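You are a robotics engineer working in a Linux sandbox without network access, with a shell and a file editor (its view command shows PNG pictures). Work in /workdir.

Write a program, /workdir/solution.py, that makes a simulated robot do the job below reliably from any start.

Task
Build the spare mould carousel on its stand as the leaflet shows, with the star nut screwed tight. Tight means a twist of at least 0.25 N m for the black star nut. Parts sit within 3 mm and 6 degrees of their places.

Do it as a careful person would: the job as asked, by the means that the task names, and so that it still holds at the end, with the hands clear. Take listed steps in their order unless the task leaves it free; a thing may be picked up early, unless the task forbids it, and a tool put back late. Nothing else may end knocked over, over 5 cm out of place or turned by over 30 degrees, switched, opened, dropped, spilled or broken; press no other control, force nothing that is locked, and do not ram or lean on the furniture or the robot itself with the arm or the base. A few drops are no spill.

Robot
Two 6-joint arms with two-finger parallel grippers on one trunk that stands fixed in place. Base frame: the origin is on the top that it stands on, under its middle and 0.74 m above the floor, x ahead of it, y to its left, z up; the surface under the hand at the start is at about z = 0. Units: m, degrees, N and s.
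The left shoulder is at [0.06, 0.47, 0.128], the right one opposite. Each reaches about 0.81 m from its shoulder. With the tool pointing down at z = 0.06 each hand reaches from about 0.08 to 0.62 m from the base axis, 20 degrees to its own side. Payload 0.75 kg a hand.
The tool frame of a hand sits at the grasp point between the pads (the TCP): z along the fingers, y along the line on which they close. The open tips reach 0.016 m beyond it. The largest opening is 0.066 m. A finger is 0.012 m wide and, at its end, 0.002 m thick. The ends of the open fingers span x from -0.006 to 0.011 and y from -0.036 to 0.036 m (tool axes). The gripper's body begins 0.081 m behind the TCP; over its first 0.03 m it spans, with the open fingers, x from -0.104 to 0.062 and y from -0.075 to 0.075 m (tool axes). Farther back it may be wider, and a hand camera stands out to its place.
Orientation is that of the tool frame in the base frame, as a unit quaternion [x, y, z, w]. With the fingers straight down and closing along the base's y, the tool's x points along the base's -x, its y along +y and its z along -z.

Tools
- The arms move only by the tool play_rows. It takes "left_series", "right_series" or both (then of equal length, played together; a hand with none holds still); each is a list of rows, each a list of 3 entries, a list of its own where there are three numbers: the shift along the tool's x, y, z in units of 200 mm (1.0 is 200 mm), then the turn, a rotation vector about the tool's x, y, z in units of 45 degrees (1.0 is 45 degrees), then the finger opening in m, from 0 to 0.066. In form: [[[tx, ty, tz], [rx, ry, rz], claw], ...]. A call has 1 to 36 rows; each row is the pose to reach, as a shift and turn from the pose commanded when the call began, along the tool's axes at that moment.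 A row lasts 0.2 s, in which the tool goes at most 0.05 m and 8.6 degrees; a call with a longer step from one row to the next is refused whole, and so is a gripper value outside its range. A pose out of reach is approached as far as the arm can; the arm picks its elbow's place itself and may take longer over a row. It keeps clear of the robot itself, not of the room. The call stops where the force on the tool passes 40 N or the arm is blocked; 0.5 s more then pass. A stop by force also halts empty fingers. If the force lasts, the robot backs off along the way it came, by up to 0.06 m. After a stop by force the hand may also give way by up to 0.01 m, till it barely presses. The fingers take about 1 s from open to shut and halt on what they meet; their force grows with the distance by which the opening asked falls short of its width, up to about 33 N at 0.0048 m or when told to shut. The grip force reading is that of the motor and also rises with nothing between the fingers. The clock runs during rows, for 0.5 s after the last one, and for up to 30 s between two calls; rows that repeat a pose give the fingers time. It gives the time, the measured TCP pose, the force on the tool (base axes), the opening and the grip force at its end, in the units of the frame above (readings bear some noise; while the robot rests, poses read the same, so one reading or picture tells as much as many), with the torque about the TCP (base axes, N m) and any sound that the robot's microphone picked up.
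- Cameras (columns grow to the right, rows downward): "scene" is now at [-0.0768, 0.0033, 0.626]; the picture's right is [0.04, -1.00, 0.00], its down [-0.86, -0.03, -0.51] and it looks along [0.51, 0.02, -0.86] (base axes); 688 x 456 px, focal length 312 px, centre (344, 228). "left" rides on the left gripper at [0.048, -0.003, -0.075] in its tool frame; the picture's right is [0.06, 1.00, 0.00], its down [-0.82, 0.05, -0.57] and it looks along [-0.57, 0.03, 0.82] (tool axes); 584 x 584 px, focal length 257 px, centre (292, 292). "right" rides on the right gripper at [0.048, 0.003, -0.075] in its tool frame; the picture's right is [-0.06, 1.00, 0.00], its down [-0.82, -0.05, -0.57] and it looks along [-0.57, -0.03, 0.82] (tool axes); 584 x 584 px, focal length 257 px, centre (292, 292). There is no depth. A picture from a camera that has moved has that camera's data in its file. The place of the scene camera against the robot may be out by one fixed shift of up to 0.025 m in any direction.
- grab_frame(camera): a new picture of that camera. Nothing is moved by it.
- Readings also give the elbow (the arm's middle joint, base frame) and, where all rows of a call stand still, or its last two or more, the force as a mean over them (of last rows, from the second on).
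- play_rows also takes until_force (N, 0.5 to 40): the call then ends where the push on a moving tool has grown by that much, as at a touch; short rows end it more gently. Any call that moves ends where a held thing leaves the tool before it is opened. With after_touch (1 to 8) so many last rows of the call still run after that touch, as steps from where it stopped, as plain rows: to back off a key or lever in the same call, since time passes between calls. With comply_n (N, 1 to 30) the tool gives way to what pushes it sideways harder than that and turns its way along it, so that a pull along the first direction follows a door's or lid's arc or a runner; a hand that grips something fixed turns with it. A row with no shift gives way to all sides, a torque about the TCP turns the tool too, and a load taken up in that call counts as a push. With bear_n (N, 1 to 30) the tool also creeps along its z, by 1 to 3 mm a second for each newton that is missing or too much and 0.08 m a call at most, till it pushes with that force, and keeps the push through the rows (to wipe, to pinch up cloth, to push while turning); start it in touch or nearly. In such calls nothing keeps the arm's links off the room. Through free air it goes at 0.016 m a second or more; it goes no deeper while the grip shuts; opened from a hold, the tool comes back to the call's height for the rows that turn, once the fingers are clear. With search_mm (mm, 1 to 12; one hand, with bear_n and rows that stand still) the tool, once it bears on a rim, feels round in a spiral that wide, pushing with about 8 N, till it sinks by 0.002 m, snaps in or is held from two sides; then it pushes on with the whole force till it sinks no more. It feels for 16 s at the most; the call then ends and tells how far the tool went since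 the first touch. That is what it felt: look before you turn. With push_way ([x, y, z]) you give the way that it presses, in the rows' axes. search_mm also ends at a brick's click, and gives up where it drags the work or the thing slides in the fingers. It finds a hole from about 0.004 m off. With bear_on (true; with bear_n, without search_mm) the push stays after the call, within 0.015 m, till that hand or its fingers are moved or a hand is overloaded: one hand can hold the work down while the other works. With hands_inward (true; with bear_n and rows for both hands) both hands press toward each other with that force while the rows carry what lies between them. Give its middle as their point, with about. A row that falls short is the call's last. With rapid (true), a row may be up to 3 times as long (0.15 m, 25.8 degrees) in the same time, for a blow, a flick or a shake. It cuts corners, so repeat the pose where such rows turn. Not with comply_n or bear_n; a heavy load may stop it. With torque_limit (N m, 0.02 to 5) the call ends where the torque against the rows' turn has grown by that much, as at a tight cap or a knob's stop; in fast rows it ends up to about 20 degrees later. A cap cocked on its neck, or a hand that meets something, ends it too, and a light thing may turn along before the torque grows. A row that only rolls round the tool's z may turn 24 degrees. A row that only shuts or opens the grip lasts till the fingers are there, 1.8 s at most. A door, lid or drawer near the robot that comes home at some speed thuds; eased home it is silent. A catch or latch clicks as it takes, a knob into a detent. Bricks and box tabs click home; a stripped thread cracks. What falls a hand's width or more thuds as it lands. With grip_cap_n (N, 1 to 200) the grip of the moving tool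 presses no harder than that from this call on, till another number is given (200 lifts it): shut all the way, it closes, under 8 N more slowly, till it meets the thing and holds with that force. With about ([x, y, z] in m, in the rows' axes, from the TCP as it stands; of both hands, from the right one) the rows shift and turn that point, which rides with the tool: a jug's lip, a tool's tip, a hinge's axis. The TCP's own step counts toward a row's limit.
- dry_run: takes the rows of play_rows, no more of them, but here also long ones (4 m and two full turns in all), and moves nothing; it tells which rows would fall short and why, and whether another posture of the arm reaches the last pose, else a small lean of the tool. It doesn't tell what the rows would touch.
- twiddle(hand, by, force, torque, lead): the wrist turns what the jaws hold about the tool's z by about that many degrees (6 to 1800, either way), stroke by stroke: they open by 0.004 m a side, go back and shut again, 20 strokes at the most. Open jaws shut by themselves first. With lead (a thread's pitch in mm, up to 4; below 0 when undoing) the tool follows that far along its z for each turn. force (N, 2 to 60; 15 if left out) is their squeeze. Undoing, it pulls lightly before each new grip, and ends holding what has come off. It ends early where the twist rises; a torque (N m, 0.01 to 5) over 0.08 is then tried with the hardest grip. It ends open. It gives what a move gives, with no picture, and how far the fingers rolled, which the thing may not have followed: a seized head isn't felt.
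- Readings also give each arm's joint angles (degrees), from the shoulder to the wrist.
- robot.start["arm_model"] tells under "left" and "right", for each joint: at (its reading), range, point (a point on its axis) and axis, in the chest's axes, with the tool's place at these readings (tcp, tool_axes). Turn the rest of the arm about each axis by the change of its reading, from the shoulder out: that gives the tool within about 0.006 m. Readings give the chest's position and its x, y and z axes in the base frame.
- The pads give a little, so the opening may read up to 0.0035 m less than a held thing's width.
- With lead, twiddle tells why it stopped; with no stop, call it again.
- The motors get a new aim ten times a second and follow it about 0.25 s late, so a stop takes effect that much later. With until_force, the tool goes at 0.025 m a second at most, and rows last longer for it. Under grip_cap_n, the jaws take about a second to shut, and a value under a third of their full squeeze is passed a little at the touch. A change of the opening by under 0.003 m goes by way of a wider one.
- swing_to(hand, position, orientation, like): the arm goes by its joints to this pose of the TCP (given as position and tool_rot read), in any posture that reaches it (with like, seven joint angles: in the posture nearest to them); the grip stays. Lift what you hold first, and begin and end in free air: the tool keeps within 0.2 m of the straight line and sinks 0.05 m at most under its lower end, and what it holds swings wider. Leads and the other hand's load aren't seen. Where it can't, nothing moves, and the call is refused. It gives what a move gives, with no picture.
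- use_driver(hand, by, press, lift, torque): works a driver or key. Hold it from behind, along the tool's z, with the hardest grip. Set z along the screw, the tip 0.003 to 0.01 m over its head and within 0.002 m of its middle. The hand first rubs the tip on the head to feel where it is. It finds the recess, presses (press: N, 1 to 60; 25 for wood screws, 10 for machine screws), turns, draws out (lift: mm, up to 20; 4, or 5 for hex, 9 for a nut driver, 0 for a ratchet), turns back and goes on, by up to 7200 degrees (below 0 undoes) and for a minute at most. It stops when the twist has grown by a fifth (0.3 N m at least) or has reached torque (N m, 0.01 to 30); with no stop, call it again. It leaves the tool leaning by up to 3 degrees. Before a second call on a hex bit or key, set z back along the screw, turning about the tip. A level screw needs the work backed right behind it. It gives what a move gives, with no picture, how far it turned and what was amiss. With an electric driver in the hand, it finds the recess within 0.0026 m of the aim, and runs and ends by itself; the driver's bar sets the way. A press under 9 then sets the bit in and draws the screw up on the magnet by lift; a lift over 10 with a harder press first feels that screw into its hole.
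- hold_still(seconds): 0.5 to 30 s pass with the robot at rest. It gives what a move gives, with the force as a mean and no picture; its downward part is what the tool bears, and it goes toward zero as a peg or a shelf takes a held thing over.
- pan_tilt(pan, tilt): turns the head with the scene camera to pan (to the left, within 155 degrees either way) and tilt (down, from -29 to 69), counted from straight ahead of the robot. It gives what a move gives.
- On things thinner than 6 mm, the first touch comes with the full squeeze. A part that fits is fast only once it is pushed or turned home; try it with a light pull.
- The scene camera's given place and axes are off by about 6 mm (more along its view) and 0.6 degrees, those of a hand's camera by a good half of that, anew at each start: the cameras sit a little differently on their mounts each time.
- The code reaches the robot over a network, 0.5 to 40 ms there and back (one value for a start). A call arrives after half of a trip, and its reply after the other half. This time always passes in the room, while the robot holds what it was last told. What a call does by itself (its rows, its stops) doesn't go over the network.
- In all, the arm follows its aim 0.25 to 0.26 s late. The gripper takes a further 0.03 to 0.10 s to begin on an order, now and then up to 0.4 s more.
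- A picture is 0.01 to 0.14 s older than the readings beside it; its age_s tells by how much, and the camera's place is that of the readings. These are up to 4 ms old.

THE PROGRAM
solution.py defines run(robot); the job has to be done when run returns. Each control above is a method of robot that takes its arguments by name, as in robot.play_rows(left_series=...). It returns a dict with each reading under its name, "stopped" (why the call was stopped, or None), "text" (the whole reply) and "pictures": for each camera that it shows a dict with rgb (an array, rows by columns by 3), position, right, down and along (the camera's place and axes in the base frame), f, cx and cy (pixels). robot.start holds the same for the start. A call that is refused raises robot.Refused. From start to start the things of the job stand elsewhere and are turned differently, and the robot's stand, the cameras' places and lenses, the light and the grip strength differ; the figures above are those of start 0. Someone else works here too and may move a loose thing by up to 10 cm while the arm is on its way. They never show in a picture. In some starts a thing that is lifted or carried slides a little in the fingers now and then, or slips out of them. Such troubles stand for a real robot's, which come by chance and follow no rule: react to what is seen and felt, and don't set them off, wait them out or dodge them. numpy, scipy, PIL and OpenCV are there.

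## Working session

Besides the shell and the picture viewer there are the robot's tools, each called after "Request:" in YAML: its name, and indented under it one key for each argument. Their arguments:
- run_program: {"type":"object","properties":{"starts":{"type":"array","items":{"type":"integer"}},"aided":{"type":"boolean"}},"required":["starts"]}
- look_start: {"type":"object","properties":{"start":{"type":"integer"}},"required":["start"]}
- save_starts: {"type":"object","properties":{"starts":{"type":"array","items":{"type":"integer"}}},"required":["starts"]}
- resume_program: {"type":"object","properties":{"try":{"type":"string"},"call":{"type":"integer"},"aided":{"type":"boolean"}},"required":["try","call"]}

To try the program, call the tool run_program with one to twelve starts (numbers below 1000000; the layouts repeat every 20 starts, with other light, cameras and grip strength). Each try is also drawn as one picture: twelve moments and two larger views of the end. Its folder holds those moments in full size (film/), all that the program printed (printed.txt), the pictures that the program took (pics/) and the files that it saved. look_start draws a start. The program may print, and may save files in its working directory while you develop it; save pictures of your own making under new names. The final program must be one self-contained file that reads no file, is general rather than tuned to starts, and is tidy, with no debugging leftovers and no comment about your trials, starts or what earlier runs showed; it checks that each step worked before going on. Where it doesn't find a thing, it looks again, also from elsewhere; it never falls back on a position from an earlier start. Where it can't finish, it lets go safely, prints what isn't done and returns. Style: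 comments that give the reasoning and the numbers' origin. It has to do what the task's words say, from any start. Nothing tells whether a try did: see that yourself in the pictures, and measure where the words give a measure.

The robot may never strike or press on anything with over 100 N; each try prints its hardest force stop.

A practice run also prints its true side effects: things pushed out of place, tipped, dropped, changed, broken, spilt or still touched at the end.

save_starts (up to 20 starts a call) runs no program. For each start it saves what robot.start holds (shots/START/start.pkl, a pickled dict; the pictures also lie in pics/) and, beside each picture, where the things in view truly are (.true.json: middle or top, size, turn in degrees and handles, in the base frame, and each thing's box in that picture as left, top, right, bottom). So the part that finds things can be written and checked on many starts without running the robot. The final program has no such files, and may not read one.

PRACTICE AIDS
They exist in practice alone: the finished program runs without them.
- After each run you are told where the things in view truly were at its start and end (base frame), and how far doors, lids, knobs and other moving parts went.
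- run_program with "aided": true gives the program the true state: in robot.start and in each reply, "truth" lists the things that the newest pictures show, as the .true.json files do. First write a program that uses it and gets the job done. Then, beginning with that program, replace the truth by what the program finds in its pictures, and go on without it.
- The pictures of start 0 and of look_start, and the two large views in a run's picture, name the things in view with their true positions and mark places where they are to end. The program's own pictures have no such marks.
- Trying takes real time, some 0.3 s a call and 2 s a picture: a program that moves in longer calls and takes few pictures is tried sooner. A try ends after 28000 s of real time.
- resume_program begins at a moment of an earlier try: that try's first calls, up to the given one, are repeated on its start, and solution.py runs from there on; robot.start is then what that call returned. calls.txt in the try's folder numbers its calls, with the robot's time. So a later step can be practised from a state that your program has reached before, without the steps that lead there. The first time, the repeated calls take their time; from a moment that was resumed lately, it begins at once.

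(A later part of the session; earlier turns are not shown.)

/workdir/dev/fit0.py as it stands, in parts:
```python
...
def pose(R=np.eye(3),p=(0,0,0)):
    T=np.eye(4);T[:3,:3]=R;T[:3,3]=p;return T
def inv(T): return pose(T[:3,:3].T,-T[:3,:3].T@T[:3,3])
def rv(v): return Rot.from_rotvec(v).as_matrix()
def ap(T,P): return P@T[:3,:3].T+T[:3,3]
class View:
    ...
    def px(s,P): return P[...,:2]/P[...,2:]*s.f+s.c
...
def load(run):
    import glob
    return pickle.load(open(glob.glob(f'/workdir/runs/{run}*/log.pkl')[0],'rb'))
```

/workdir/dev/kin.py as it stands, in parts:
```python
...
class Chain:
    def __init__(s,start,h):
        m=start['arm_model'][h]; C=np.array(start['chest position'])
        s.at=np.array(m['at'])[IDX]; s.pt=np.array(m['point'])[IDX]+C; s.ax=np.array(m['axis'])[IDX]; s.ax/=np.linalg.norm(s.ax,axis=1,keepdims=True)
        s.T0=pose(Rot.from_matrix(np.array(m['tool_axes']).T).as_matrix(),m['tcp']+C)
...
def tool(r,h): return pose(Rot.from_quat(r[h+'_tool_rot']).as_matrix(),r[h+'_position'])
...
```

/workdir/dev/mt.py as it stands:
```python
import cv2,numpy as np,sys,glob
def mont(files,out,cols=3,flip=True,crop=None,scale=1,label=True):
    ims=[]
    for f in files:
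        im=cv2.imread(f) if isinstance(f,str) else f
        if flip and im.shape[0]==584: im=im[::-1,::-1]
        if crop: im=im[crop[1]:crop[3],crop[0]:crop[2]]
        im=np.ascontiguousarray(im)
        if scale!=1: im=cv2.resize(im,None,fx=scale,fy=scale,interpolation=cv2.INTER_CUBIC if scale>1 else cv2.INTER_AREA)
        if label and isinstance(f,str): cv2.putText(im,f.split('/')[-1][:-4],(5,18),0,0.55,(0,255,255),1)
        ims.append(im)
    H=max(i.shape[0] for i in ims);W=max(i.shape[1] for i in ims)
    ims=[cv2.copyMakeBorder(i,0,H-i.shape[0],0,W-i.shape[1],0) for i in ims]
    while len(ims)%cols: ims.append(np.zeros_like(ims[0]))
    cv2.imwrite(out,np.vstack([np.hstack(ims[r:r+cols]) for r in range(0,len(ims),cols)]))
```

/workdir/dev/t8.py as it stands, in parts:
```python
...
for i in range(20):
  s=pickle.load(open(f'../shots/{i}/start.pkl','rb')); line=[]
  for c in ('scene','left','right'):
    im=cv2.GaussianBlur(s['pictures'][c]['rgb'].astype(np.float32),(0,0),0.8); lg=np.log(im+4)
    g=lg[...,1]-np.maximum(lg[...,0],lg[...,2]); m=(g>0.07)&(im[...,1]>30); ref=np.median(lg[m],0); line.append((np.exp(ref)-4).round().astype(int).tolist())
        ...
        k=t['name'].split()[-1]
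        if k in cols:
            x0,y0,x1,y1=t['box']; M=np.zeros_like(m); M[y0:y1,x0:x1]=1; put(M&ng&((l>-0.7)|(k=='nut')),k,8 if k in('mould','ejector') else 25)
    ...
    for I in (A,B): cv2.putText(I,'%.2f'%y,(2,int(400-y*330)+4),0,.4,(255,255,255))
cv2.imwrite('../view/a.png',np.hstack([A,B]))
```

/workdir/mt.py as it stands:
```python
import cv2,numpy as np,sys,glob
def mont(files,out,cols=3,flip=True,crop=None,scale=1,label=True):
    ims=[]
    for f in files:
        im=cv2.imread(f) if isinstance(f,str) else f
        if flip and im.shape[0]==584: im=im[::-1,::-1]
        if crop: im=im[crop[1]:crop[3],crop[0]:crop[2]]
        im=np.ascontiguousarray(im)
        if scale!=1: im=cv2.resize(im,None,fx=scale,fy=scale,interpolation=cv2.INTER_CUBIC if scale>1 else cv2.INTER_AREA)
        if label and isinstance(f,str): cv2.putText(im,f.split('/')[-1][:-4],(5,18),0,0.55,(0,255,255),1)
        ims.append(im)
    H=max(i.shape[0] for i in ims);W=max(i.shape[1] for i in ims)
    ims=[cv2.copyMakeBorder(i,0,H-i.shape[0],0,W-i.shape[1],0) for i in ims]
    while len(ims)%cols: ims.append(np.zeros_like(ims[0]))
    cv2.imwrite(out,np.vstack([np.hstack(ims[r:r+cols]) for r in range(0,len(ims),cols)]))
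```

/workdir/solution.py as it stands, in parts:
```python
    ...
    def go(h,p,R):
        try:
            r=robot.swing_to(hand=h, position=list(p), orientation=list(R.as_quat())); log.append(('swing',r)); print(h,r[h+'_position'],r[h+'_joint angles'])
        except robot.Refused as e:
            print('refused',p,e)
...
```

View /workdir/view/a.png

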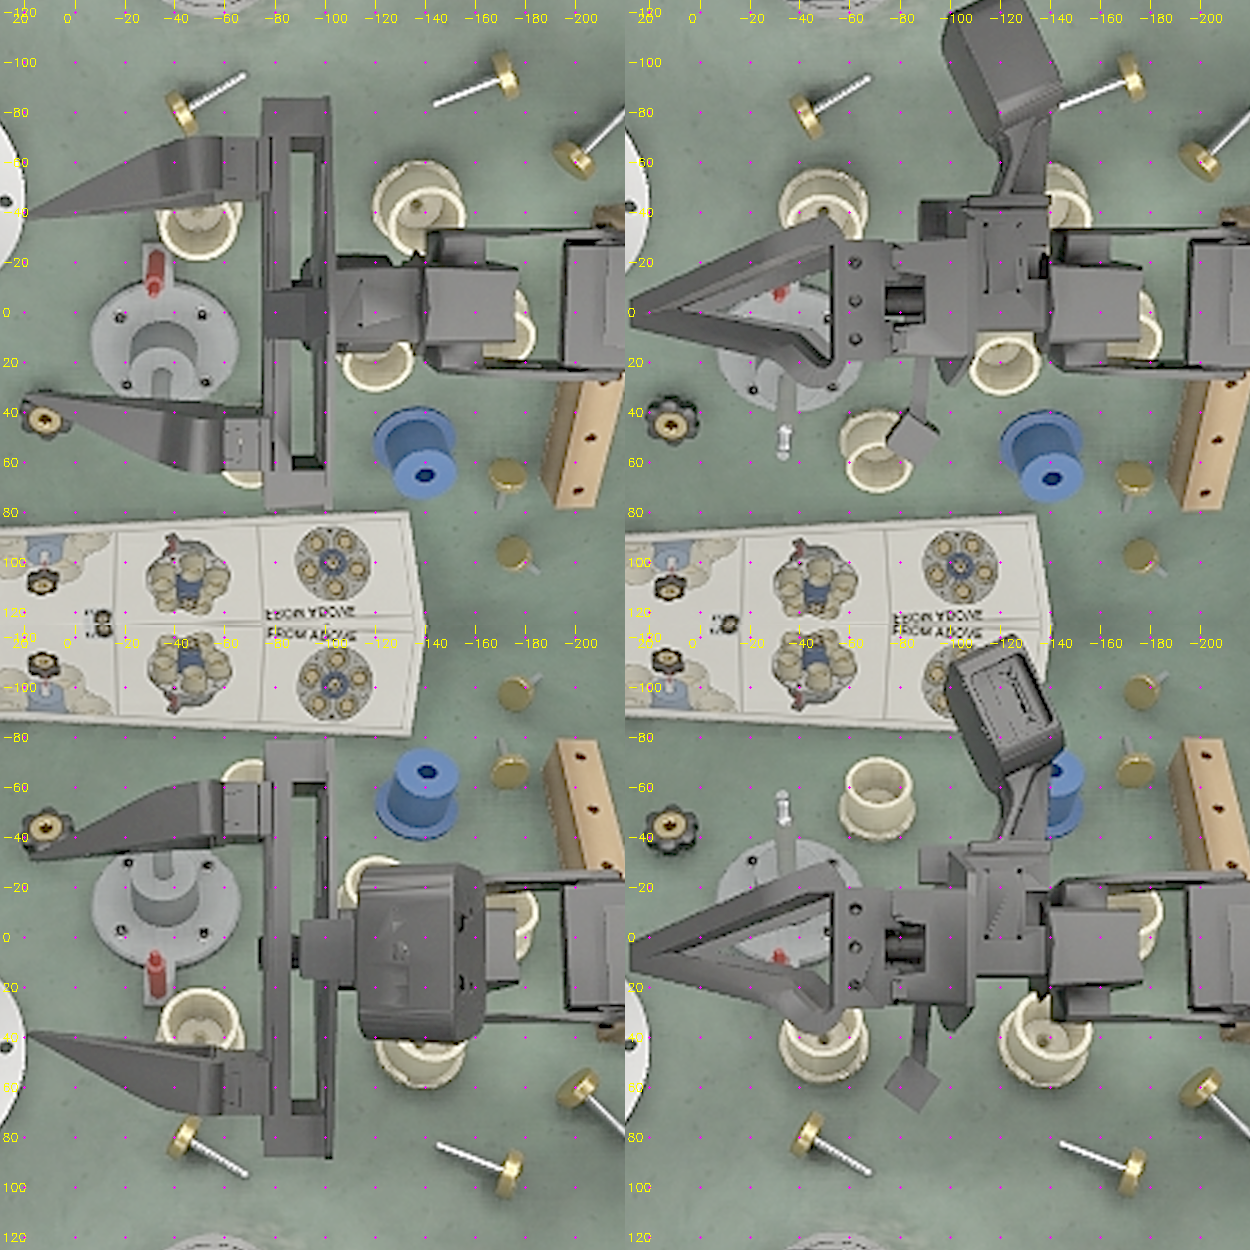

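```bash
cd /workdir/dev; sed -i "s/if k in cols:/if k in cols and 'box' in t:/" t8.py && python3 t8.py
```

```text
0 [[69, 85, 70], [73, 89, 76], [82, 97, 79]]
1 [[75, 92, 77], [91, 110, 92], [77, 92, 78]]
2 [[71, 91, 80], [58, 73, 63], [63, 81, 70]]
3 [[69, 81, 62], [74, 85, 66], [82, 98, 77]]
4 [[66, 81, 66], [69, 89, 77], [65, 82, 69]]
5 [[69, 84, 71], [70, 88, 74], [72, 88, 73]]
6 [[78, 92, 73], [80, 94, 74], [82, 97, 79]]
7 [[65, 84, 72], [79, 98, 85], [80, 90, 74]]
8 [[83, 93, 74], [48, 63, 56], [72, 93, 81]]
9 [[66, 80, 64], [64, 81, 68], [60, 74, 60]]
```

View /workdir/view/a.png

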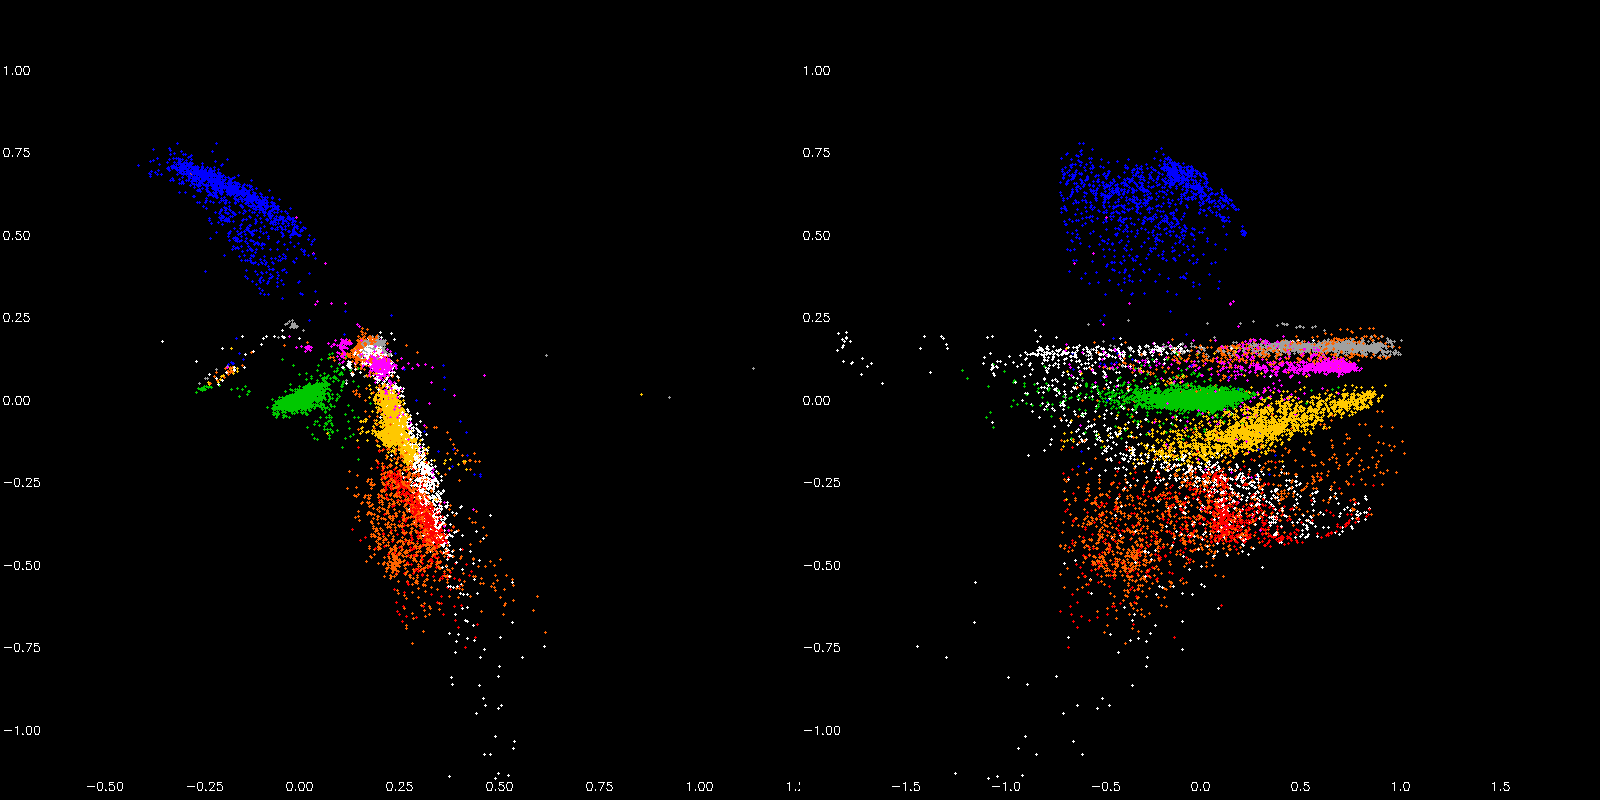

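```bash
cd /workdir/dev; cat > t9.py <<'E'
from kin import *
from mt import mont
from scipy.optimize import least_squares
fi=pickle.load(open('fi.pkl','rb')); V=[]
for v in fi:
    if v.w>0.01: v.g=(0,v.h); V.append(v)
for i in range(1,20):
    s=pickle.load(open(f'../shots/{i}/start.pkl','rb'))
    for h in ('left','right'):
        v=View(s['pictures'][h]); v.h=h; v.w=0.066; v.X=inv(tool(s,h))@v.T; v.g=(i,h); V.append(v)
NOM={h:pose(Rot.from_matrix([v.X[:3,:3] for v in V if v.h==h]).mean().as_matrix(),np.mean([v.X[:3,3] for v in V if v.h==h],0)) for h in ('left','right')}
for h in NOM: print(h,NOM[h][:3,3],Rot.from_matrix(NOM[h][:3,:3]).as_rotvec(degrees=True),NOM[h][:3,:3].T)
# corners A,B (tip), C (far inner edge), D (near outer edge)
M=np.array([[6,0.5,16],[-2,0,16],[-26,4,-43],[14,16,-12]],float)
LN=[(0,1,np.linspace(.25,.75,4)),(1,2,np.linspace(.05,.85,24)),(0,3,np.linspace(.08,.9,20))]
def pts(M,w):
    P=[];D=[];S=[]
    for sg in (1,-1):
        Q=(M*1e-3+[0,w/2,0])*[1,sg,1]
        for k,(a,b,t) in enumerate(LN): P.append(Q[a]+t[:,None]*(Q[b]-Q[a])); D.append(np.tile(Q[b]-Q[a],(len(t),1))); S.append(np.full(len(t),sg*(-1 if k==2 else 1)))
    return np.vstack(P),np.vstack(D),np.concatenate(S)
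def proj(v,X,M):
    P,D,S=pts(M,v.w); T=inv(X); uv=v.px(ap(T,P)); t=v.px(ap(T,P+1e-3*D))-uv; t/=np.linalg.norm(t,axis=1,keepdims=True); return uv,t[:,::-1]*[1,-1]*S[:,None]
def search(v,X,M,L):
    uv,n=proj(v,X,M); s=np.arange(-L-1,L+1.01,.5); g=(uv[:,None]+s[None,:,None]*n[:,None]).astype(np.float32)
    p=cv2.remap(v.im.mean(2),g[...,0],g[...,1],cv2.INTER_CUBIC,borderMode=cv2.BORDER_REPLICATE); G=(p[:,2:]-p[:,:-2])*SG; s=s[1:-1]
    dark=np.stack([np.roll(p,k*SG,1) for k in (5,6,7)]).mean(0)[:,1:-1]<48
    sc=np.minimum(G,10)*dark+G*.01; sc=np.where((G[:,1:-1]>=G[:,:-2])&(G[:,1:-1]>G[:,2:]),sc[:,1:-1]*np.exp(-(s[1:-1]/L)**2),0); j=sc.argmax(1)+1;i=np.arange(len(j))
    a,b,c=G[i,j-1],G[i,j],G[i,j+1]; off=s[j]+np.clip(0.25*(a-c)/np.minimum(a-2*b+c,-1e-6),-.5,.5)
    return uv+off[:,None]*n,n,np.clip(b/8,0,1)
v=V[0]; uv,n=proj(v,NOM[v.h],M); print(uv[:4],n[:4])
SG=1 if n[0,0]<0 else -1
G=sorted({v.g for v in V}); x=np.zeros(12+6*len(G))
def cam(x,v):
    d=x[12+6*G.index(v.g):][:6]; X=NOM[v.h].copy(); X[:3,3]+=d[3:]*1e-3; X[:3,:3]=rv(np.radians(d[:3]))@X[:3,:3]; return X
import scipy.sparse as sp
for L in (40,30,20,12,8,5,4):
    E=[search(v,cam(x,v),M+x[:12].reshape(4,3),L) for v in V]
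    def f(x):
        Mx=M+x[:12].reshape(4,3)
        r=[((proj(v,cam(x,v),Mx)[0]-e[0])*e[1]).sum(1)*e[2] for v,e in zip(V,E)]; r=np.concatenate(r); c=0.15*L; r=np.sign(r)*c*np.sqrt(np.log1p((r/c)**2))
        return np.r_[r,(x[12:].reshape(-1,6)/[.25,.25,.25,2.5,2.5,2.5]).ravel(),x[:12]/np.array([5,2,1.,5,2,1.,5,5,.3,5,5,.3])]
    S=sp.lil_matrix((len(f(x)),len(x)),dtype=int); N=len(E[0][0]); S[:N*len(V),:12]=1
    for k,v in enumerate(V): j=12+6*G.index(v.g); S[k*N:(k+1)*N,j:j+6]=1
    S[N*len(V):,:]=1
    S[N*len(V):,:]=np.roll(np.eye(len(x)),12,1)
    s=least_squares(f,x,jac_sparsity=S,max_nfev=12); x=s.x; print(L,np.median(abs(s.fun)))
print(M+x[:12].reshape(4,3)); C=x[12:].reshape(-1,6); print(C.mean(0),C.std(0),abs(C).max(0)); print(C[:2])
out=[]
for v in (V[0],V[2],V[4],V[9],V[15],V[22]):
    im=v.rgb[:,:,::-1].copy()
    for u in proj(v,cam(x,v),M+x[:12].reshape(4,3))[0]: cv2.circle(im,tuple((u*16).astype(int)),14,(255,0,255),-1,cv2.LINE_AA,4)
    out.append(im)
mont(out,'../view/a.png',crop=(40,60,560,380))
E
python3 t9.py
```

```text
left [ 0.048  -0.0027 -0.0744] [-28.0616 -26.443   83.5778] [[ 0.0606  0.9982  0.0004]
 [-0.8167  0.0498 -0.5748]
 [-0.5738  0.0345  0.8183]]
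right [ 0.0476  0.0029 -0.0743] [-26.8399 -28.5493  90.1903] [[-0.0597  0.9982  0.0006]
 [-0.8168 -0.0484 -0.5749]
 [-0.5739 -0.0348  0.8182]]
[[376.8858 255.113 ]
 [375.8262 258.1433]
 [374.7825 261.1282]
 [373.7542 264.0689]] [[0.944  0.3301]
 [0.944  0.3301]
 [0.944  0.3301]
 [0.944  0.3301]]
40 0.19125856917576234
30 0.11780780685266004
20 0.10976836650066837
12 0.10658994004763264
8 0.10377764429461592
5 0.10310207443757265
4 0.1017607774048824
[[  8.3491   0.4712  17.2428]
 [ -1.5202  -0.0007  16.0282]
 [-23.0331   6.0524 -43.0021]
 [ 13.8901  14.4048 -12.0027]]
[-0.0119 -0.0017 -0.0222 -0.0352 -0.0782 -0.187 ] [0.1439 0.0988 0.2198 2.9265 2.0864 3.0698] [0.3366 0.2693 0.5193 8.2216 4.3912 6.8983]
[[-0.3035  0.1322 -0.0097  4.735  -0.9454  1.1256]
 [-0.3366  0.005   0.0357  1.8068 -0.7278 -2.4084]]
```

View /workdir/view/a.png

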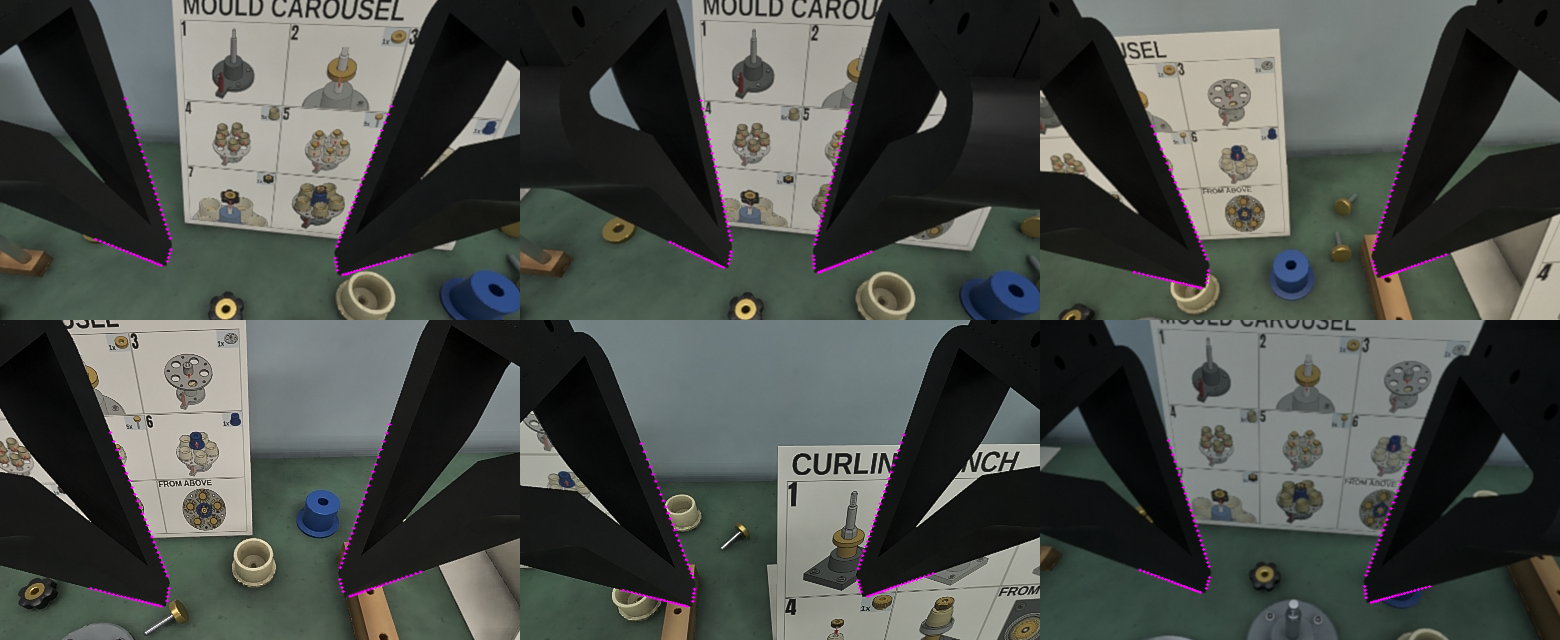

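```bash
mkdir -p /workdir/src && cd /workdir/src && cat > a_head.py <<'E'
"""Build the mould carousel on its stand, in the order of the leaflet.

    thrust ring on the post -> index plate on the post, one small hole on the red pin -> five cup moulds in the
    plate -> five ejectors in the cups, stem down -> clamp bell on the post -> star nut, screwed tight

The arms are soft and their readings are off by millimetres and degrees, so the work is led by the hand cameras:
  * Every part is a body of revolution of known size. Its outline is fitted to the edges in a picture.
  * The same sightings calibrate the arms' joints and the cameras' mounts.
  * Grasps and ways are searched for reach and clearance among the parts and whatever else stands on the bench.
  * Each part is measured again in the fingers before it is set, and looked at after it is let go.

Units are m, degrees and N, unless a name or a comment says mm. Poses are 4 x 4 matrices in the robot's base frame.
"""
import cv2
import numpy as np
from scipy.optimize import least_squares
from scipy.spatial import cKDTree
from scipy.spatial.transform import Rotation

MM = 1e-3
UP = np.array([0.0, 0.0, 1.0])


class Trouble(Exception):
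    """A step did not work out; the caller may try it another way."""


# ---------------------------------------------------------------------------------------------------------------------
# Poses
# ---------------------------------------------------------------------------------------------------------------------

def pose(rot=None, at=None):
    """A pose, or a stack of poses, from rotation matrices and places."""
    rot = np.eye(3) if rot is None else np.asarray(rot, float)
    at = np.zeros(3) if at is None else np.asarray(at, float)
    out = np.zeros(np.broadcast_shapes(rot.shape[:-2], at.shape[:-1]) + (4, 4))
    out[..., :3, :3], out[..., :3, 3], out[..., 3, 3] = rot, at, 1
    return out


def shift(x=0.0, y=0.0, z=0.0):
    return pose(at=np.stack(np.broadcast_arrays(x, y, z), -1))


def turn(axis, degrees):
    """The turn about 'x', 'y' or 'z' as a pose, or a stack of them."""
    a = np.radians(degrees)
    k = 'xyz'.index(axis)
    i, j = (k + 1) % 3, (k + 2) % 3
    out = np.zeros(np.shape(a) + (4, 4))
    out[..., k, k] = out[..., 3, 3] = 1
    out[..., i, i] = out[..., j, j] = np.cos(a)
    out[..., j, i], out[..., i, j] = np.sin(a), -np.sin(a)
    return out


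def inverse(T):
    back = np.swapaxes(T[..., :3, :3], -1, -2)
    return pose(back, -(back @ T[..., :3, 3:])[..., 0])


def carry(T, points):
    """The points (n x 3) as a pose, or each of a stack of poses, places them."""
    return points @ np.swapaxes(T[..., :3, :3], -1, -2) + T[..., None, :3, 3]


def nudge(step):
    """The pose of a small step: a rotation vector (radians), then a shift."""
    return pose(Rotation.from_rotvec(step[..., :3]).as_matrix(), step[..., 3:])


def step_of(T):
    return np.concatenate([Rotation.from_matrix(T[..., :3, :3]).as_rotvec(), T[..., :3, 3]], -1)


def length(v):
    return np.linalg.norm(v, axis=-1)


def angle(a, b):
    return np.degrees(np.arctan2(length(np.cross(a, b)), np.sum(a * b, -1)))


def heading(v):
    return np.degrees(np.arctan2(v[..., 1], v[..., 0]))


def wrap(degrees, period=360):
    return (degrees + period / 2) % period - period / 2


def circle(radius, count, z=0.0, first=0.0):
    a = np.radians(first + 360 * np.arange(count) / count)
    return np.stack([radius * np.cos(a), radius * np.sin(a), np.full(count, z)], 1)


def lattice(*axes):
    return np.stack(np.meshgrid(*axes, indexing='ij'), -1).reshape(-1, len(axes))


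def span(reach, step):
    """Even steps from -reach to reach, with 0 among them."""
    n = int(round(reach / step))
    return np.arange(-n, n + 1) * step


def aligned(T, axis):
    """The pose turned the shortest way till its z lies along the axis."""
    across = np.cross(T[:3, 2], axis)
    rot = Rotation.from_rotvec(across / max(length(across), 1e-12) * np.radians(angle(T[:3, 2], axis)))
    return pose(rot.as_matrix() @ T[:3, :3], T[:3, 3])
E
cat > b_shapes.py <<'E'


# ---------------------------------------------------------------------------------------------------------------------
# The shapes of the things. Their sizes (mm) were measured by fitting these models to close pictures from many sides.
# ---------------------------------------------------------------------------------------------------------------------

class Shape:
    """A thing made of tubes along its z, with z = 0 at the end that faces down in the finished carousel.

    tubes: (colour, inner radius, outer radius, bottom, top[, x, y])   its matter
    rims:  (radius, z[, x, y])                                         circles that show as edges
    walls: (radius, bottom, top[, x, y])                               cylinders whose sides show as edges
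    holes: (radius, x, y)                                              holes through all the tubes
    rests: the poses in which it may lie on the bench, the usual ones first
    period: the turn after which it looks the same, 0 for a round thing
    shade: how far edges of brightness count beside edges of colour; highlights make false ones on polished metal
    """

    def __init__(self, name, tubes, rims, walls=(), holes=(), rests=None, period=0, shade=1.0):
        def table(rows, width):
            return np.array([tuple(r) + (0,) * (width - len(r)) for r in rows], float).reshape(-1, width) * MM

        self.name, self.period, self.shade = name, period, shade
        self.rests = [pose()] if rests is None else rests
        self.tubes = table([t[1:] for t in tubes], 6)
        self.rims, self.walls, self.holes = table(rims, 4), table(walls, 5), table(holes, 3)
        self.height = self.tubes[:, 3].max()
        self.radius = (self.tubes[:, 1] + length(self.tubes[:, 4:])).max()
        self.middle = np.array([0, 0, self.height / 2])
        skin, colours = [], []
        for (colour, *_), (inner, outer, low, high, x, y) in zip(tubes, self.tubes):
            rings = [(inner + (outer - inner) * k, z) for k in (0.3, 0.7) for z in (low, high)]
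            rings += [(outer, z) for z in np.linspace(low, high, int((high - low) / 0.01) + 3)[1:-1]]
            points = np.vstack([circle(r, 6 + int(r / 0.003), z) + [x, y, 0] for r, z in rings])
            points = points[(self.distance(points) > -0.3 * MM) & ~self.in_hole(points, -2 * MM)]
            skin.append(points)
            colours += [colour] * len(points)
        self.skin, self.colours = np.vstack(skin), np.array(colours)
        self.hull = np.vstack([circle(r, 8 + int(r / 0.002), z) + [x, y, 0] for _, r, low, high, x, y in self.tubes
                               for z in np.linspace(low, high, int((high - low) / 0.012) + 2)])

    def in_hole(self, points, margin=0.0):
        return (length(points[:, None, :2] - self.holes[:, 1:]) < self.holes[:, 0] - margin).any(1)

    def distance(self, points):
        """From each point to the thing, below 0 inside it."""
        out = np.inf
        for inner, outer, low, high, x, y in self.tubes:
            r = np.hypot(points[..., 0] - x, points[..., 1] - y)
            across = np.maximum(r - outer, inner - r) if inner else r - outer
            along = np.maximum(low - points[..., 2], points[..., 2] - high)
            out = np.minimum(out, np.hypot(np.maximum(across, 0), np.maximum(along, 0))
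                             + np.minimum(np.maximum(across, along), 0))
        return out

    def hides(self, points, eye, margin=0.4 * MM):
        """Which points lie behind the thing, seen from the eye. The margin keeps its own edges in sight."""
        ray = eye - points
        rise = np.where(abs(ray[:, 2]) < 1e-9, 1e-9, ray[:, 2])
        hidden = np.zeros(len(points), bool)
        for inner, outer, low, high, x, y in self.tubes:
            a, b = np.sort(np.clip([(low + margin - points[:, 2]) / rise, (high - margin - points[:, 2]) / rise], 0, 1), 0)
            foot, run = points[:, :2] - [x, y], ray[:, :2]
            nearest = np.clip(-(foot * run).sum(1) / ((run * run).sum(1) + 1e-12), a, b)
            ra, rb, rn = (length(foot + t[:, None] * run) for t in (a, b, nearest))
            hit = (b > a) & (rn < outer - margin) & (np.maximum(ra, rb) > inner + (margin if inner else 0))
            if len(self.holes):
                hit &= ~(self.in_hole(points + a[:, None] * ray, -margin) & self.in_hole(points + b[:, None] * ray, -margin))
            hidden |= hit
        return hidden

    def outline(self, eye, pitch):
        """Points on its edges, about a pitch apart, and the edges' directions there; hidden ones are among them."""
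        points, ways = [], []
        for r, z, x, y in self.rims:
            ring = circle(1, int(np.clip(2 * np.pi * r / pitch, 10, 150)))
            points.append(ring * r + [x, y, z])
            ways.append(np.cross(UP, ring))
        for r, low, high, x, y in self.walls:
            n = int(np.clip((high - low) / pitch, 2, 40))
            aside = np.arccos(min(1, r / max(np.hypot(eye[0] - x, eye[1] - y), 1e-9)))
            for a in np.arctan2(eye[1] - y, eye[0] - x) + np.array([aside, -aside]):
                points.append(lattice([x + r * np.cos(a)], [y + r * np.sin(a)], low + (high - low) * (np.arange(n) + 0.5) / n))
                ways.append(np.tile(UP, (n, 1)))
        return np.vstack(points), np.vstack(ways)


class Bar:
    """A box that stands on the bench. It answers to the same questions as a Shape."""
    period, shade = 180, 0.5

    def __init__(self, name, colour, size):
        self.name, self.rests = name, [pose()]
        self.half = np.array(size) * MM / 2
        self.height, self.radius, self.middle = 2 * self.half[2], length(self.half[:2]), self.half * UP
        self.skin = lattice(np.linspace(-0.95, 0.95, 24), [-0.6, 0.6], [1]) * self.half + self.middle
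        self.colours = np.array([colour] * len(self.skin))
        self.hull = lattice(np.linspace(-1, 1, 24), [-1, 1], [-1, 1]) * self.half + self.middle

    def distance(self, points):
        out = abs(points - self.middle) - self.half
        return length(np.maximum(out, 0)) + np.minimum(out.max(-1), 0)

    def hides(self, points, eye, margin=0.4 * MM):
        ray = eye - points
        ray = np.where(abs(ray) < 1e-9, 1e-9, ray)
        a, b = np.sort([(self.middle + s * (self.half - margin) - points) / ray for s in (-1, 1)], 0)
        return np.maximum(a.max(1), 0) < np.minimum(b.min(1), 1)

    def outline(self, eye, pitch):
        points, ways = [], []
        for k in range(3):
            n = int(np.clip(2 * self.half[k] / pitch, 3, 50))
            axes = [(2 * np.arange(n) + 1) / n - 1 if i == k else [-1, 1] for i in range(3)]
            points.append(lattice(*axes) * self.half + self.middle)
            ways.append(np.tile(np.eye(3)[k], (4 * n, 1)))
        return np.vstack(points), np.vstack(ways)


def lying(tilt, height, lift):
    """Resting poses all round: the axis leans by tilt, and its point at this height is lift (mm) over the bench."""
    return list(shift(z=lift * MM) @ turn('z', np.arange(0, 360, 15)) @ turn('y', tilt) @ shift(z=-height * MM))


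def overturned(height):
    return [shift(z=height * MM) @ turn('y', 180)]


CUP_SEATS = circle(66.2, 5)[:, :2]           # the plate's large holes
PIN_SEATS = circle(85.4, 5, first=36)[:, :2]  # its small holes; the stand's pin is as far from the post, on its -x
PIN = tuple(PIN_SEATS[2])

STAND = Shape('stand',
              tubes=[('grey', 0, 61.5, 0, 10), ('grey', 0, 26.5, 10, 50), ('grey', 0, 7.5, 50, 118), ('', 0, 5, 118, 144),
                     ('red', 0, 6.6, 10, 57, *PIN), ('red', 0, 3.8, 57, 73, *PIN), ('', 0, 13, 0, 10, *PIN),
                     ('', 0, 13, 0, 10, -68, 0)],
              rims=[(62, 0), (62, 9), (26.6, 11), (26.6, 50), (7.8, 50), (6.6, 57, *PIN), (6.6, 11, *PIN)],
              walls=[(26.6, 11, 50), (7.8, 50, 117), (6.6, 12, 57, *PIN), (3.7, 57, 69, *PIN)], period=360)
RING = Shape('thrust ring', tubes=[('brass', 8.3, 25, 0, 10)], rims=[(25, 10), (8.3, 10), (25, 0), (8.3, 0)], shade=0.5)
PLATE = Shape('index plate', tubes=[('grey', 8, 100, 0, 6.8), ('grey', 8, 19, 6.8, 37)],
              rims=[(100, 6.8), (18.1, 37), (8, 37), (19.1, 6.8)] + [(19.3, 6.8, *c) for c in CUP_SEATS]
              + [(5.5, 6.8, *c) for c in PIN_SEATS],
              walls=[(19.1, 6.8, 36)], holes=[(19.3, *c) for c in CUP_SEATS] + [(5.5, *c) for c in PIN_SEATS], period=72)
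CUP = Shape('cup mould', tubes=[('cream', 4, 18, 0, 7), ('cream', 4, 33, 7, 12.5), ('cream', 4, 27.5, 12.5, 17.1),
                                ('cream', 22.9, 27.5, 17.1, 47)],
            rims=[(27.1, 47), (22.9, 47), (33, 12.5), (33, 7), (17.7, 17.1), (6.8, 17.1), (18, 0)],
            walls=[(27.8, 12.5, 47)], rests=[pose()] + overturned(47) + lying(99, 23.5, 31))
EJECTOR = Shape('ejector', tubes=[('grey', 0, 3.5, 0, 51), ('brass', 0, 16.5, 51, 60)],
                rims=[(16.5, 60), (16.5, 51), (2.2, 0.5)], walls=[(16.5, 51, 60), (3.5, 4, 51)],
                rests=lying(75, 55.5, 17.3) + overturned(60), shade=0.25)
BELL = Shape('clamp bell', tubes=[('blue', 21, 36.5, 0, 5.2), ('blue', 21, 26.7, 5.2, 38), ('blue', 8.3, 26.7, 38, 50)],
             rims=[(26.7, 50), (8.3, 50), (36.5, 5.2), (36.5, 0), (26.8, 5.2), (21, 0)], walls=[(26.8, 5.2, 50)],
             rests=[pose()] + overturned(50) + lying(102, 25, 31.5))
NUT = Shape('star nut', tubes=[('brass', 5.5, 13, 0, 20), ('black', 13, 20, 0, 20)],
            rims=[(13, 20), (5.5, 20)], period=60)
RACK = Bar('rack', 'wood', (290, 32, 45))
E
cat > c_view.py <<'E'


# ---------------------------------------------------------------------------------------------------------------------
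# Pictures
# ---------------------------------------------------------------------------------------------------------------------

# One finger in the tool frame (mm), y counted from its pad: (z, least x, most x, inner y, outer y), tip first.
FINGER = np.array([(16.5, -2, 9, 0, 2), (0, -8, 12, 1.5, 9.5), (-20, -16, 17, 3.5, 19), (-38, -24, 30, 5, 27),
                   (-50, -30, 32, 5, 28), (-81, -24, 24, 6, 28)]) * MM


class View:
    """A picture, its camera's pose, and the maps of colours and edges that are made from it."""

    def __init__(self, picture, camera, bench=None):
        self.camera, self.arm, self.joints, self.load, self.opening = camera, None, None, 0.0, None
        self.f = picture['f']
        self.centre = np.array([picture['cx'], picture['cy']]) - 0.5  # pixel indices count from a pixel's middle
        axes = np.stack([picture['right'], picture['down'], picture['along']], 1)
        self.given = self.T = pose(Rotation.from_matrix(axes).as_matrix(), picture['position'])
        self.rgb = picture['rgb']
        self.size = np.array(self.rgb.shape[1::-1])
        self.fingers = np.zeros(self.rgb.shape[:2], bool)
        rgb = cv2.GaussianBlur(self.rgb.astype(np.float32), (0, 0), 0.7)

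        # The green bench mat is the reference that takes out each camera's brightness and colour cast.
        logs = np.log(rgb + 4)
        mat = (logs[..., 1] - np.maximum(logs[..., 0], logs[..., 2]) > 0.08) & (rgb[..., 1] > 30)
        self.bench = np.median(logs[mat], 0) if mat.mean() > 0.12 or bench is None else bench
        logs -= self.bench
        light, red, blue = logs[..., 1], logs[..., 0] - logs[..., 1], logs[..., 2] - logs[..., 1]
        # In these terms the mat is at (0, 0), and all that is grey or white at about (0.18, 0.16).
        self.colour = {
            'bench': (np.hypot(red, blue) < 0.11) & (light < 0.5),
            'grey': (np.hypot(red - 0.17, blue - 0.165) < 0.085) & (light > -0.75),
            'cream': (red > 0.15) & (red < 0.34) & (blue < 0.055) & (blue > np.minimum(0.2 * light - 0.27, -0.1)),
            'brass': (red > 0.1) & (red < 0.26 - 0.4 * blue) & (blue < np.clip(0.15 * light - 0.19, -0.22, -0.08)),
            'wood': (red > 0.33) & (red > 0.24 - 0.4 * blue) & (red < 0.8) & (blue < 0.02),
            'red': (red > 0.62) & (blue > -0.15),
            'blue': (blue > 0.3) & (red < 0.12),
            'black': (light < -0.35) & (np.hypot(red, blue) > 0.09) & (abs(blue - 0.1) < 0.2),
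        }
        # Brightness, green against purple, yellow against blue: grey things and highlights show only in the first.
        r, g, b = np.moveaxis(rgb / np.exp(self.bench + [0.18, 0, 0.16]).astype(np.float32), 2, 0) * 85
        self.planes = np.dstack([(r + g + b) / 1.7, 2.2 * g - 1.1 * (r + b), 1.1 * (r - b)])
        self.grains = {}

    def hold(self, arm):
        """Note that the camera rides on this arm, and blank what its fingers cover."""
        self.arm, self.joints, self.load, self.opening = arm, arm.read.copy(), arm.load, arm.opening
        self.place()
        mask = np.zeros(self.rgb.shape[:2], np.uint8)
        for side in (1, -1):
            corners = [[(x, side * (self.opening / 2 + y), z) for x in (x0, x1) for y in (y0, y1)]
                       for z, x0, x1, y0, y1 in FINGER]
            for lower, upper in zip(corners, corners[1:]):
                points = carry(inverse(arm.mount), np.array(lower + upper))
                points[:, 2] = np.maximum(points[:, 2], 4 * MM)
                cv2.fillConvexPoly(mask, cv2.convexHull(self.pixels(points).round().astype(np.int32)), 1)
        self.fingers = cv2.dilate(mask, np.ones((5, 5), np.uint8)) > 0

    def place(self):
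        """Take the camera's pose from its arm's present calibration."""
        if self.arm:
            self.tool = self.arm.forward(self.arm.true(self.joints, self.load))
            self.T = self.tool @ self.arm.mount

    def pixels(self, points):
        """Of points in the camera's frame."""
        return points[..., :2] / np.maximum(points[..., 2:], 1e-3) * self.f + self.centre

    def project(self, points):
        return self.pixels(carry(inverse(self.T), points))

    def inside(self, uv, border=3):
        return ((uv > border) & (uv < self.size - 1 - border)).all(-1)

    def at(self, image, uv):
        u, v = np.moveaxis(np.clip(uv + 0.5, 0, self.size - 1).astype(int), -1, 0)
        return image[v, u]

    def shows(self, points, others=()):
        """Which points are in the picture and hidden neither by the fingers nor by the other things."""
        uv = self.project(points)
        covered = self.at(self.fingers, uv)
        if self.arm:  # the camera sits between the fingers, so they cannot hide what they hold
            covered &= abs(carry(inverse(self.tool), points)[:, 1]) > self.opening / 2 - 3 * MM
        good = self.inside(uv) & ~covered
        for shape, T in others:
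            back = inverse(T)
            good &= ~shape.hides(carry(back, points), carry(back, self.T[None, :3, 3])[0], -0.7 * MM)
        return good

    def outline(self, shape, T, others=(), pitch=3):
        """The visible edge points of a thing (in its own frame), their pixels and the edges' normals there."""
        eye = (inverse(T) @ self.T)[:3, 3]
        points, ways = shape.outline(eye, pitch * length(eye - shape.middle) / self.f)
        keep = ~shape.hides(points, eye) & self.shows(carry(T, points), others)
        points, ways = points[keep], ways[keep]
        uv = self.project(carry(T, points))
        along = self.project(carry(T, points + 1e-4 * ways)) - uv
        return points, uv, along[:, ::-1] * [1, -1] / (length(along)[:, None] + 1e-12)

    def skin(self, shape, T, others=()):
        """The visible points of a thing's surface, and the colours that they should have."""
        points = carry(T, shape.skin)
        keep = ~shape.hides(shape.skin, (inverse(T) @ self.T)[:3, 3]) & self.shows(points, others)
        keep &= shape.colours != ''
        return points[keep], shape.colours[keep]

    def colour_match(self, uv, colours):
        """The share of pixels with the right colour; each of a thing's colours counts alike, however small its patch."""
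        shares = [self.at(self.colour[c], uv[..., colours == c, :]).mean(-1) for c in np.unique(colours)]
        return np.mean(shares, 0) if shares else np.zeros(uv.shape[:-2])

    def grain(self, shade):
        """How clearly an edge runs at each pixel, as the cosine and sine of twice its normal's angle."""
        if shade not in self.grains:
            planes = self.planes * np.float32([shade, 1, 1])
            gx, gy = cv2.Sobel(planes, cv2.CV_32F, 1, 0) / 8, cv2.Sobel(planes, cv2.CV_32F, 0, 1) / 8
            xx, xy, yy = (cv2.GaussianBlur(m.sum(2), (0, 0), 1.0) for m in (gx * gx, gx * gy, gy * gy))
            self.grains[shade] = np.dstack([xx - yy, 2 * xy]) / (xx + yy + 10)[..., None]  # 10: above the noise
        return self.grains[shade]

    def edge_match(self, uv, normals, shade):
        double = np.stack([normals[:, 0] ** 2 - normals[:, 1] ** 2, 2 * normals[:, 0] * normals[:, 1]], 1)
        return (self.at(self.grain(shade), uv) * double).sum(-1).mean(-1)

    def profiles(self, uv, normals, reach):
        """The picture along each normal in half pixels, averaged over three pixels along the edge."""
        steps = span(reach + 1, 0.5)
        total = 0
        for aside in (-1, 0, 1):
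            at = ((uv + aside * normals[:, ::-1] * [1, -1])[:, None] + steps[:, None] * normals[:, None]).astype(np.float32)
            total = total + cv2.remap(self.planes, at[..., 0], at[..., 1], cv2.INTER_CUBIC, borderMode=cv2.BORDER_REPLICATE)
        return total / 3, steps


def peaks(slope, steps, reach):
    """For each row of slopes the place and the height of its best peak; strong and near ones are preferred."""
    left, mid, right = slope[:, :-2], slope[:, 1:-1], slope[:, 2:]
    merit = np.where((mid >= left) & (mid > right), np.sqrt(np.maximum(mid, 0)) * np.exp(-(steps[1:-1] / reach) ** 2), 0)
    i, j = np.arange(len(slope)), merit.argmax(1)
    a, b, c = left[i, j], mid[i, j], right[i, j]
    between = np.clip(0.25 * (a - c) / np.minimum(a - 2 * b + c, -1e-6), -0.25, 0.25)
    return steps[1:-1][j] + between, np.where(merit.max(1) > 0, b, 0)


class Sighting:
    """A thing's pose as one picture gives it.

    seen: the pose in the camera's frame, which stays true when the calibration changes
    information: the inverse covariance of a small step in the thing's own frame
    edges, colours: the shares of its visible outline and surface that the picture bears out
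    shown: the share of its outline that is in sight
    """

    def __init__(self, view, shape, T, information, edges, colours, shown):
        self.view, self.shape, self.seen = view, shape, inverse(view.T) @ T
        self.information, self.edges, self.colours, self.shown = information, edges, colours, shown
        self.merit = edges + 0.5 * colours

    @property
    def T(self):
        return self.view.T @ self.seen

    @property
    def middle(self):
        return carry(self.T, self.shape.middle[None])[0]


def best_shift(view, shape, T, shifts, others=()):
    """Of the shifted poses the one that agrees best with the picture's edges and colours, after its score."""
    points, _, normals = view.outline(shape, T, others, pitch=4)
    if len(points) < 10:
        return -1.0, T
    skin, colours = view.skin(shape, T, others)
    score = view.edge_match(view.project(carry(T, points)[None] + shifts[:, None]), normals, shape.shade)
    score = score + 0.6 * view.colour_match(view.project(skin[None] + shifts[:, None]), colours)
    return score.max(), pose(at=shifts[score.argmax()]) @ T


def fit(view, shape, T, others=(), slack=(10, 10, 10, 0.02, 0.02, 0.02), about=None, reaches=(5, 3.5, 2.5, 2, 2)):
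    """Move a pose till the thing's outline lies on the picture's edges; None if too little of it shows.

    slack is how far the pose may be out beforehand, in degrees and m along the axes of the pose 'about'.
    """
    about = pose(at=carry(T, shape.middle[None])[0]) if about is None else about
    prior = np.diag(1 / np.r_[np.radians(slack[:3]), slack[3:]] ** 2)
    local, moved = inverse(about) @ T, np.zeros(6)
    probes = nudge(np.eye(6) * 1e-5)
    for reach in reaches:
        points, uv, normals = view.outline(shape, T, others)
        if len(points) < 12:
            return None
        profile, steps = view.profiles(uv, normals, reach)
        off, strength = peaks(length((profile[:, 2:] - profile[:, :-2]) * [shape.shade, 1, 1]), steps[1:-1], reach)
        found, trust = uv + off[:, None] * normals, np.clip((strength - 2) / 10, 0, 1)

        def misses(poses):
            return ((view.project(carry(poses, points)) - found) * normals).sum(-1)

        for _ in range(3):
            miss = misses(T)
            slope = ((misses(about @ nudge(moved + np.eye(6) * 1e-5) @ local) - miss) / 1e-5).T
            # Neighbouring points err alike, so each counts as if it were good to 1.5 px only.
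            weight = trust / (1 + (miss / (0.25 * reach)) ** 2) / 1.5 ** 2
            moved -= np.linalg.solve(slope.T @ (slope * weight[:, None]) + prior, slope.T @ (weight * miss) + prior @ moved)
            T = about @ nudge(moved) @ local
    miss = misses(T)
    slope = ((misses(T @ probes) - miss) / 1e-5).T
    skin, colours = view.skin(shape, T, others)
    eye = (inverse(T) @ view.T)[:3, 3]
    whole = shape.outline(eye, 3 * length(eye - shape.middle) / view.f)[0]
    return Sighting(view, shape, T, slope.T @ (slope * weight[:, None]), np.mean((abs(miss) < 1) & (strength > 3.5)),
                    float(view.colour_match(view.project(skin), colours)), len(points) / np.sum(~shape.hides(whole, eye)))


def best_fit(view, shape, starts, shifts, others=(), tries=3, **limits):
    """The best sighting from among these poses, each with any of the shifts."""
    rough = sorted((best_shift(view, shape, T, shifts, others) for T in starts), key=lambda r: -r[0])
    fits = [fit(view, shape, T, others, **limits) for score, T in rough[:tries] if score > 0.15]
    return max(filter(None, fits), key=lambda s: s.merit, default=None)
E
cd ../dev && cat > lib.py <<'E'
import glob,pickle,json
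exec(''.join(open(f).read() for f in sorted(glob.glob('/workdir/src/[a-x]_*.py'))))
from mt import mont
np.set_printoptions(precision=4,suppress=True,linewidth=200)
def draw(view,shape,T,size=300,pad=12,others=(),text=None):
    _,uv,_=view.outline(shape,T,others,pitch=3); H,W=view.rgb.shape[:2]
    if len(uv)==0: uv=view.project(T[None,:3,3])
    c=(uv.min(0)+uv.max(0))/2; r=int(max(np.ptp(uv,axis=0))/2+pad); lo=(c-r).astype(int); k=size/(2*r)
    M=np.array([[k,0,-lo[0]*k+(k-1)/2],[0,k,-lo[1]*k+(k-1)/2]]); im=cv2.warpAffine(view.rgb[:,:,::-1],M,(size,size),flags=cv2.INTER_CUBIC)
    for u in uv: cv2.circle(im,tuple((((u-lo+.5)*k-.5)*16).astype(int).tolist()),10,(255,0,255),-1,cv2.LINE_AA,4)
    if H==584: im=np.ascontiguousarray(im[::-1,::-1])
    if text: cv2.putText(im,text,(3,14),0,.45,(0,255,255))
    return im
def overlay(view,items):
    im=view.rgb[:,:,::-1].copy()
    for shape,T in items:
        for u in view.outline(shape,T,pitch=3)[1]: cv2.circle(im,tuple((u*16).astype(int).tolist()),9,(255,0,255),-1,cv2.LINE_AA,4)
    return im
def classes(view):
    C={'bench':(0,120,0),'grey':(160,160,160),'cream':(150,255,255),'brass':(0,160,255),'wood':(30,70,130),'red':(0,0,255),'blue':(255,0,0),'black':(90,0,90)}
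    im=np.zeros_like(view.rgb)
    for k,c in C.items(): im[view.colour[k]]=c
    return im
def start(i): return pickle.load(open(f'/workdir/shots/{i}/start.pkl','rb'))
def truth(i): return json.load(open(f'/workdir/shots/{i}/pics/000_scene.true.json'))['things']
E
cat > t10.py <<'E'
from lib import *
out=[]
for i,c in ((8,'scene'),(12,'scene'),(3,'left'),(8,'left'),(1,'right')):
    v=View(start(i)['pictures'][c],c); out.append(classes(v))
mont(out[:2],'../view/a.png',cols=2); mont(out[2:],'../view/b.png',cols=3)
E
python3 t10.py
```

```text
(no output)
```

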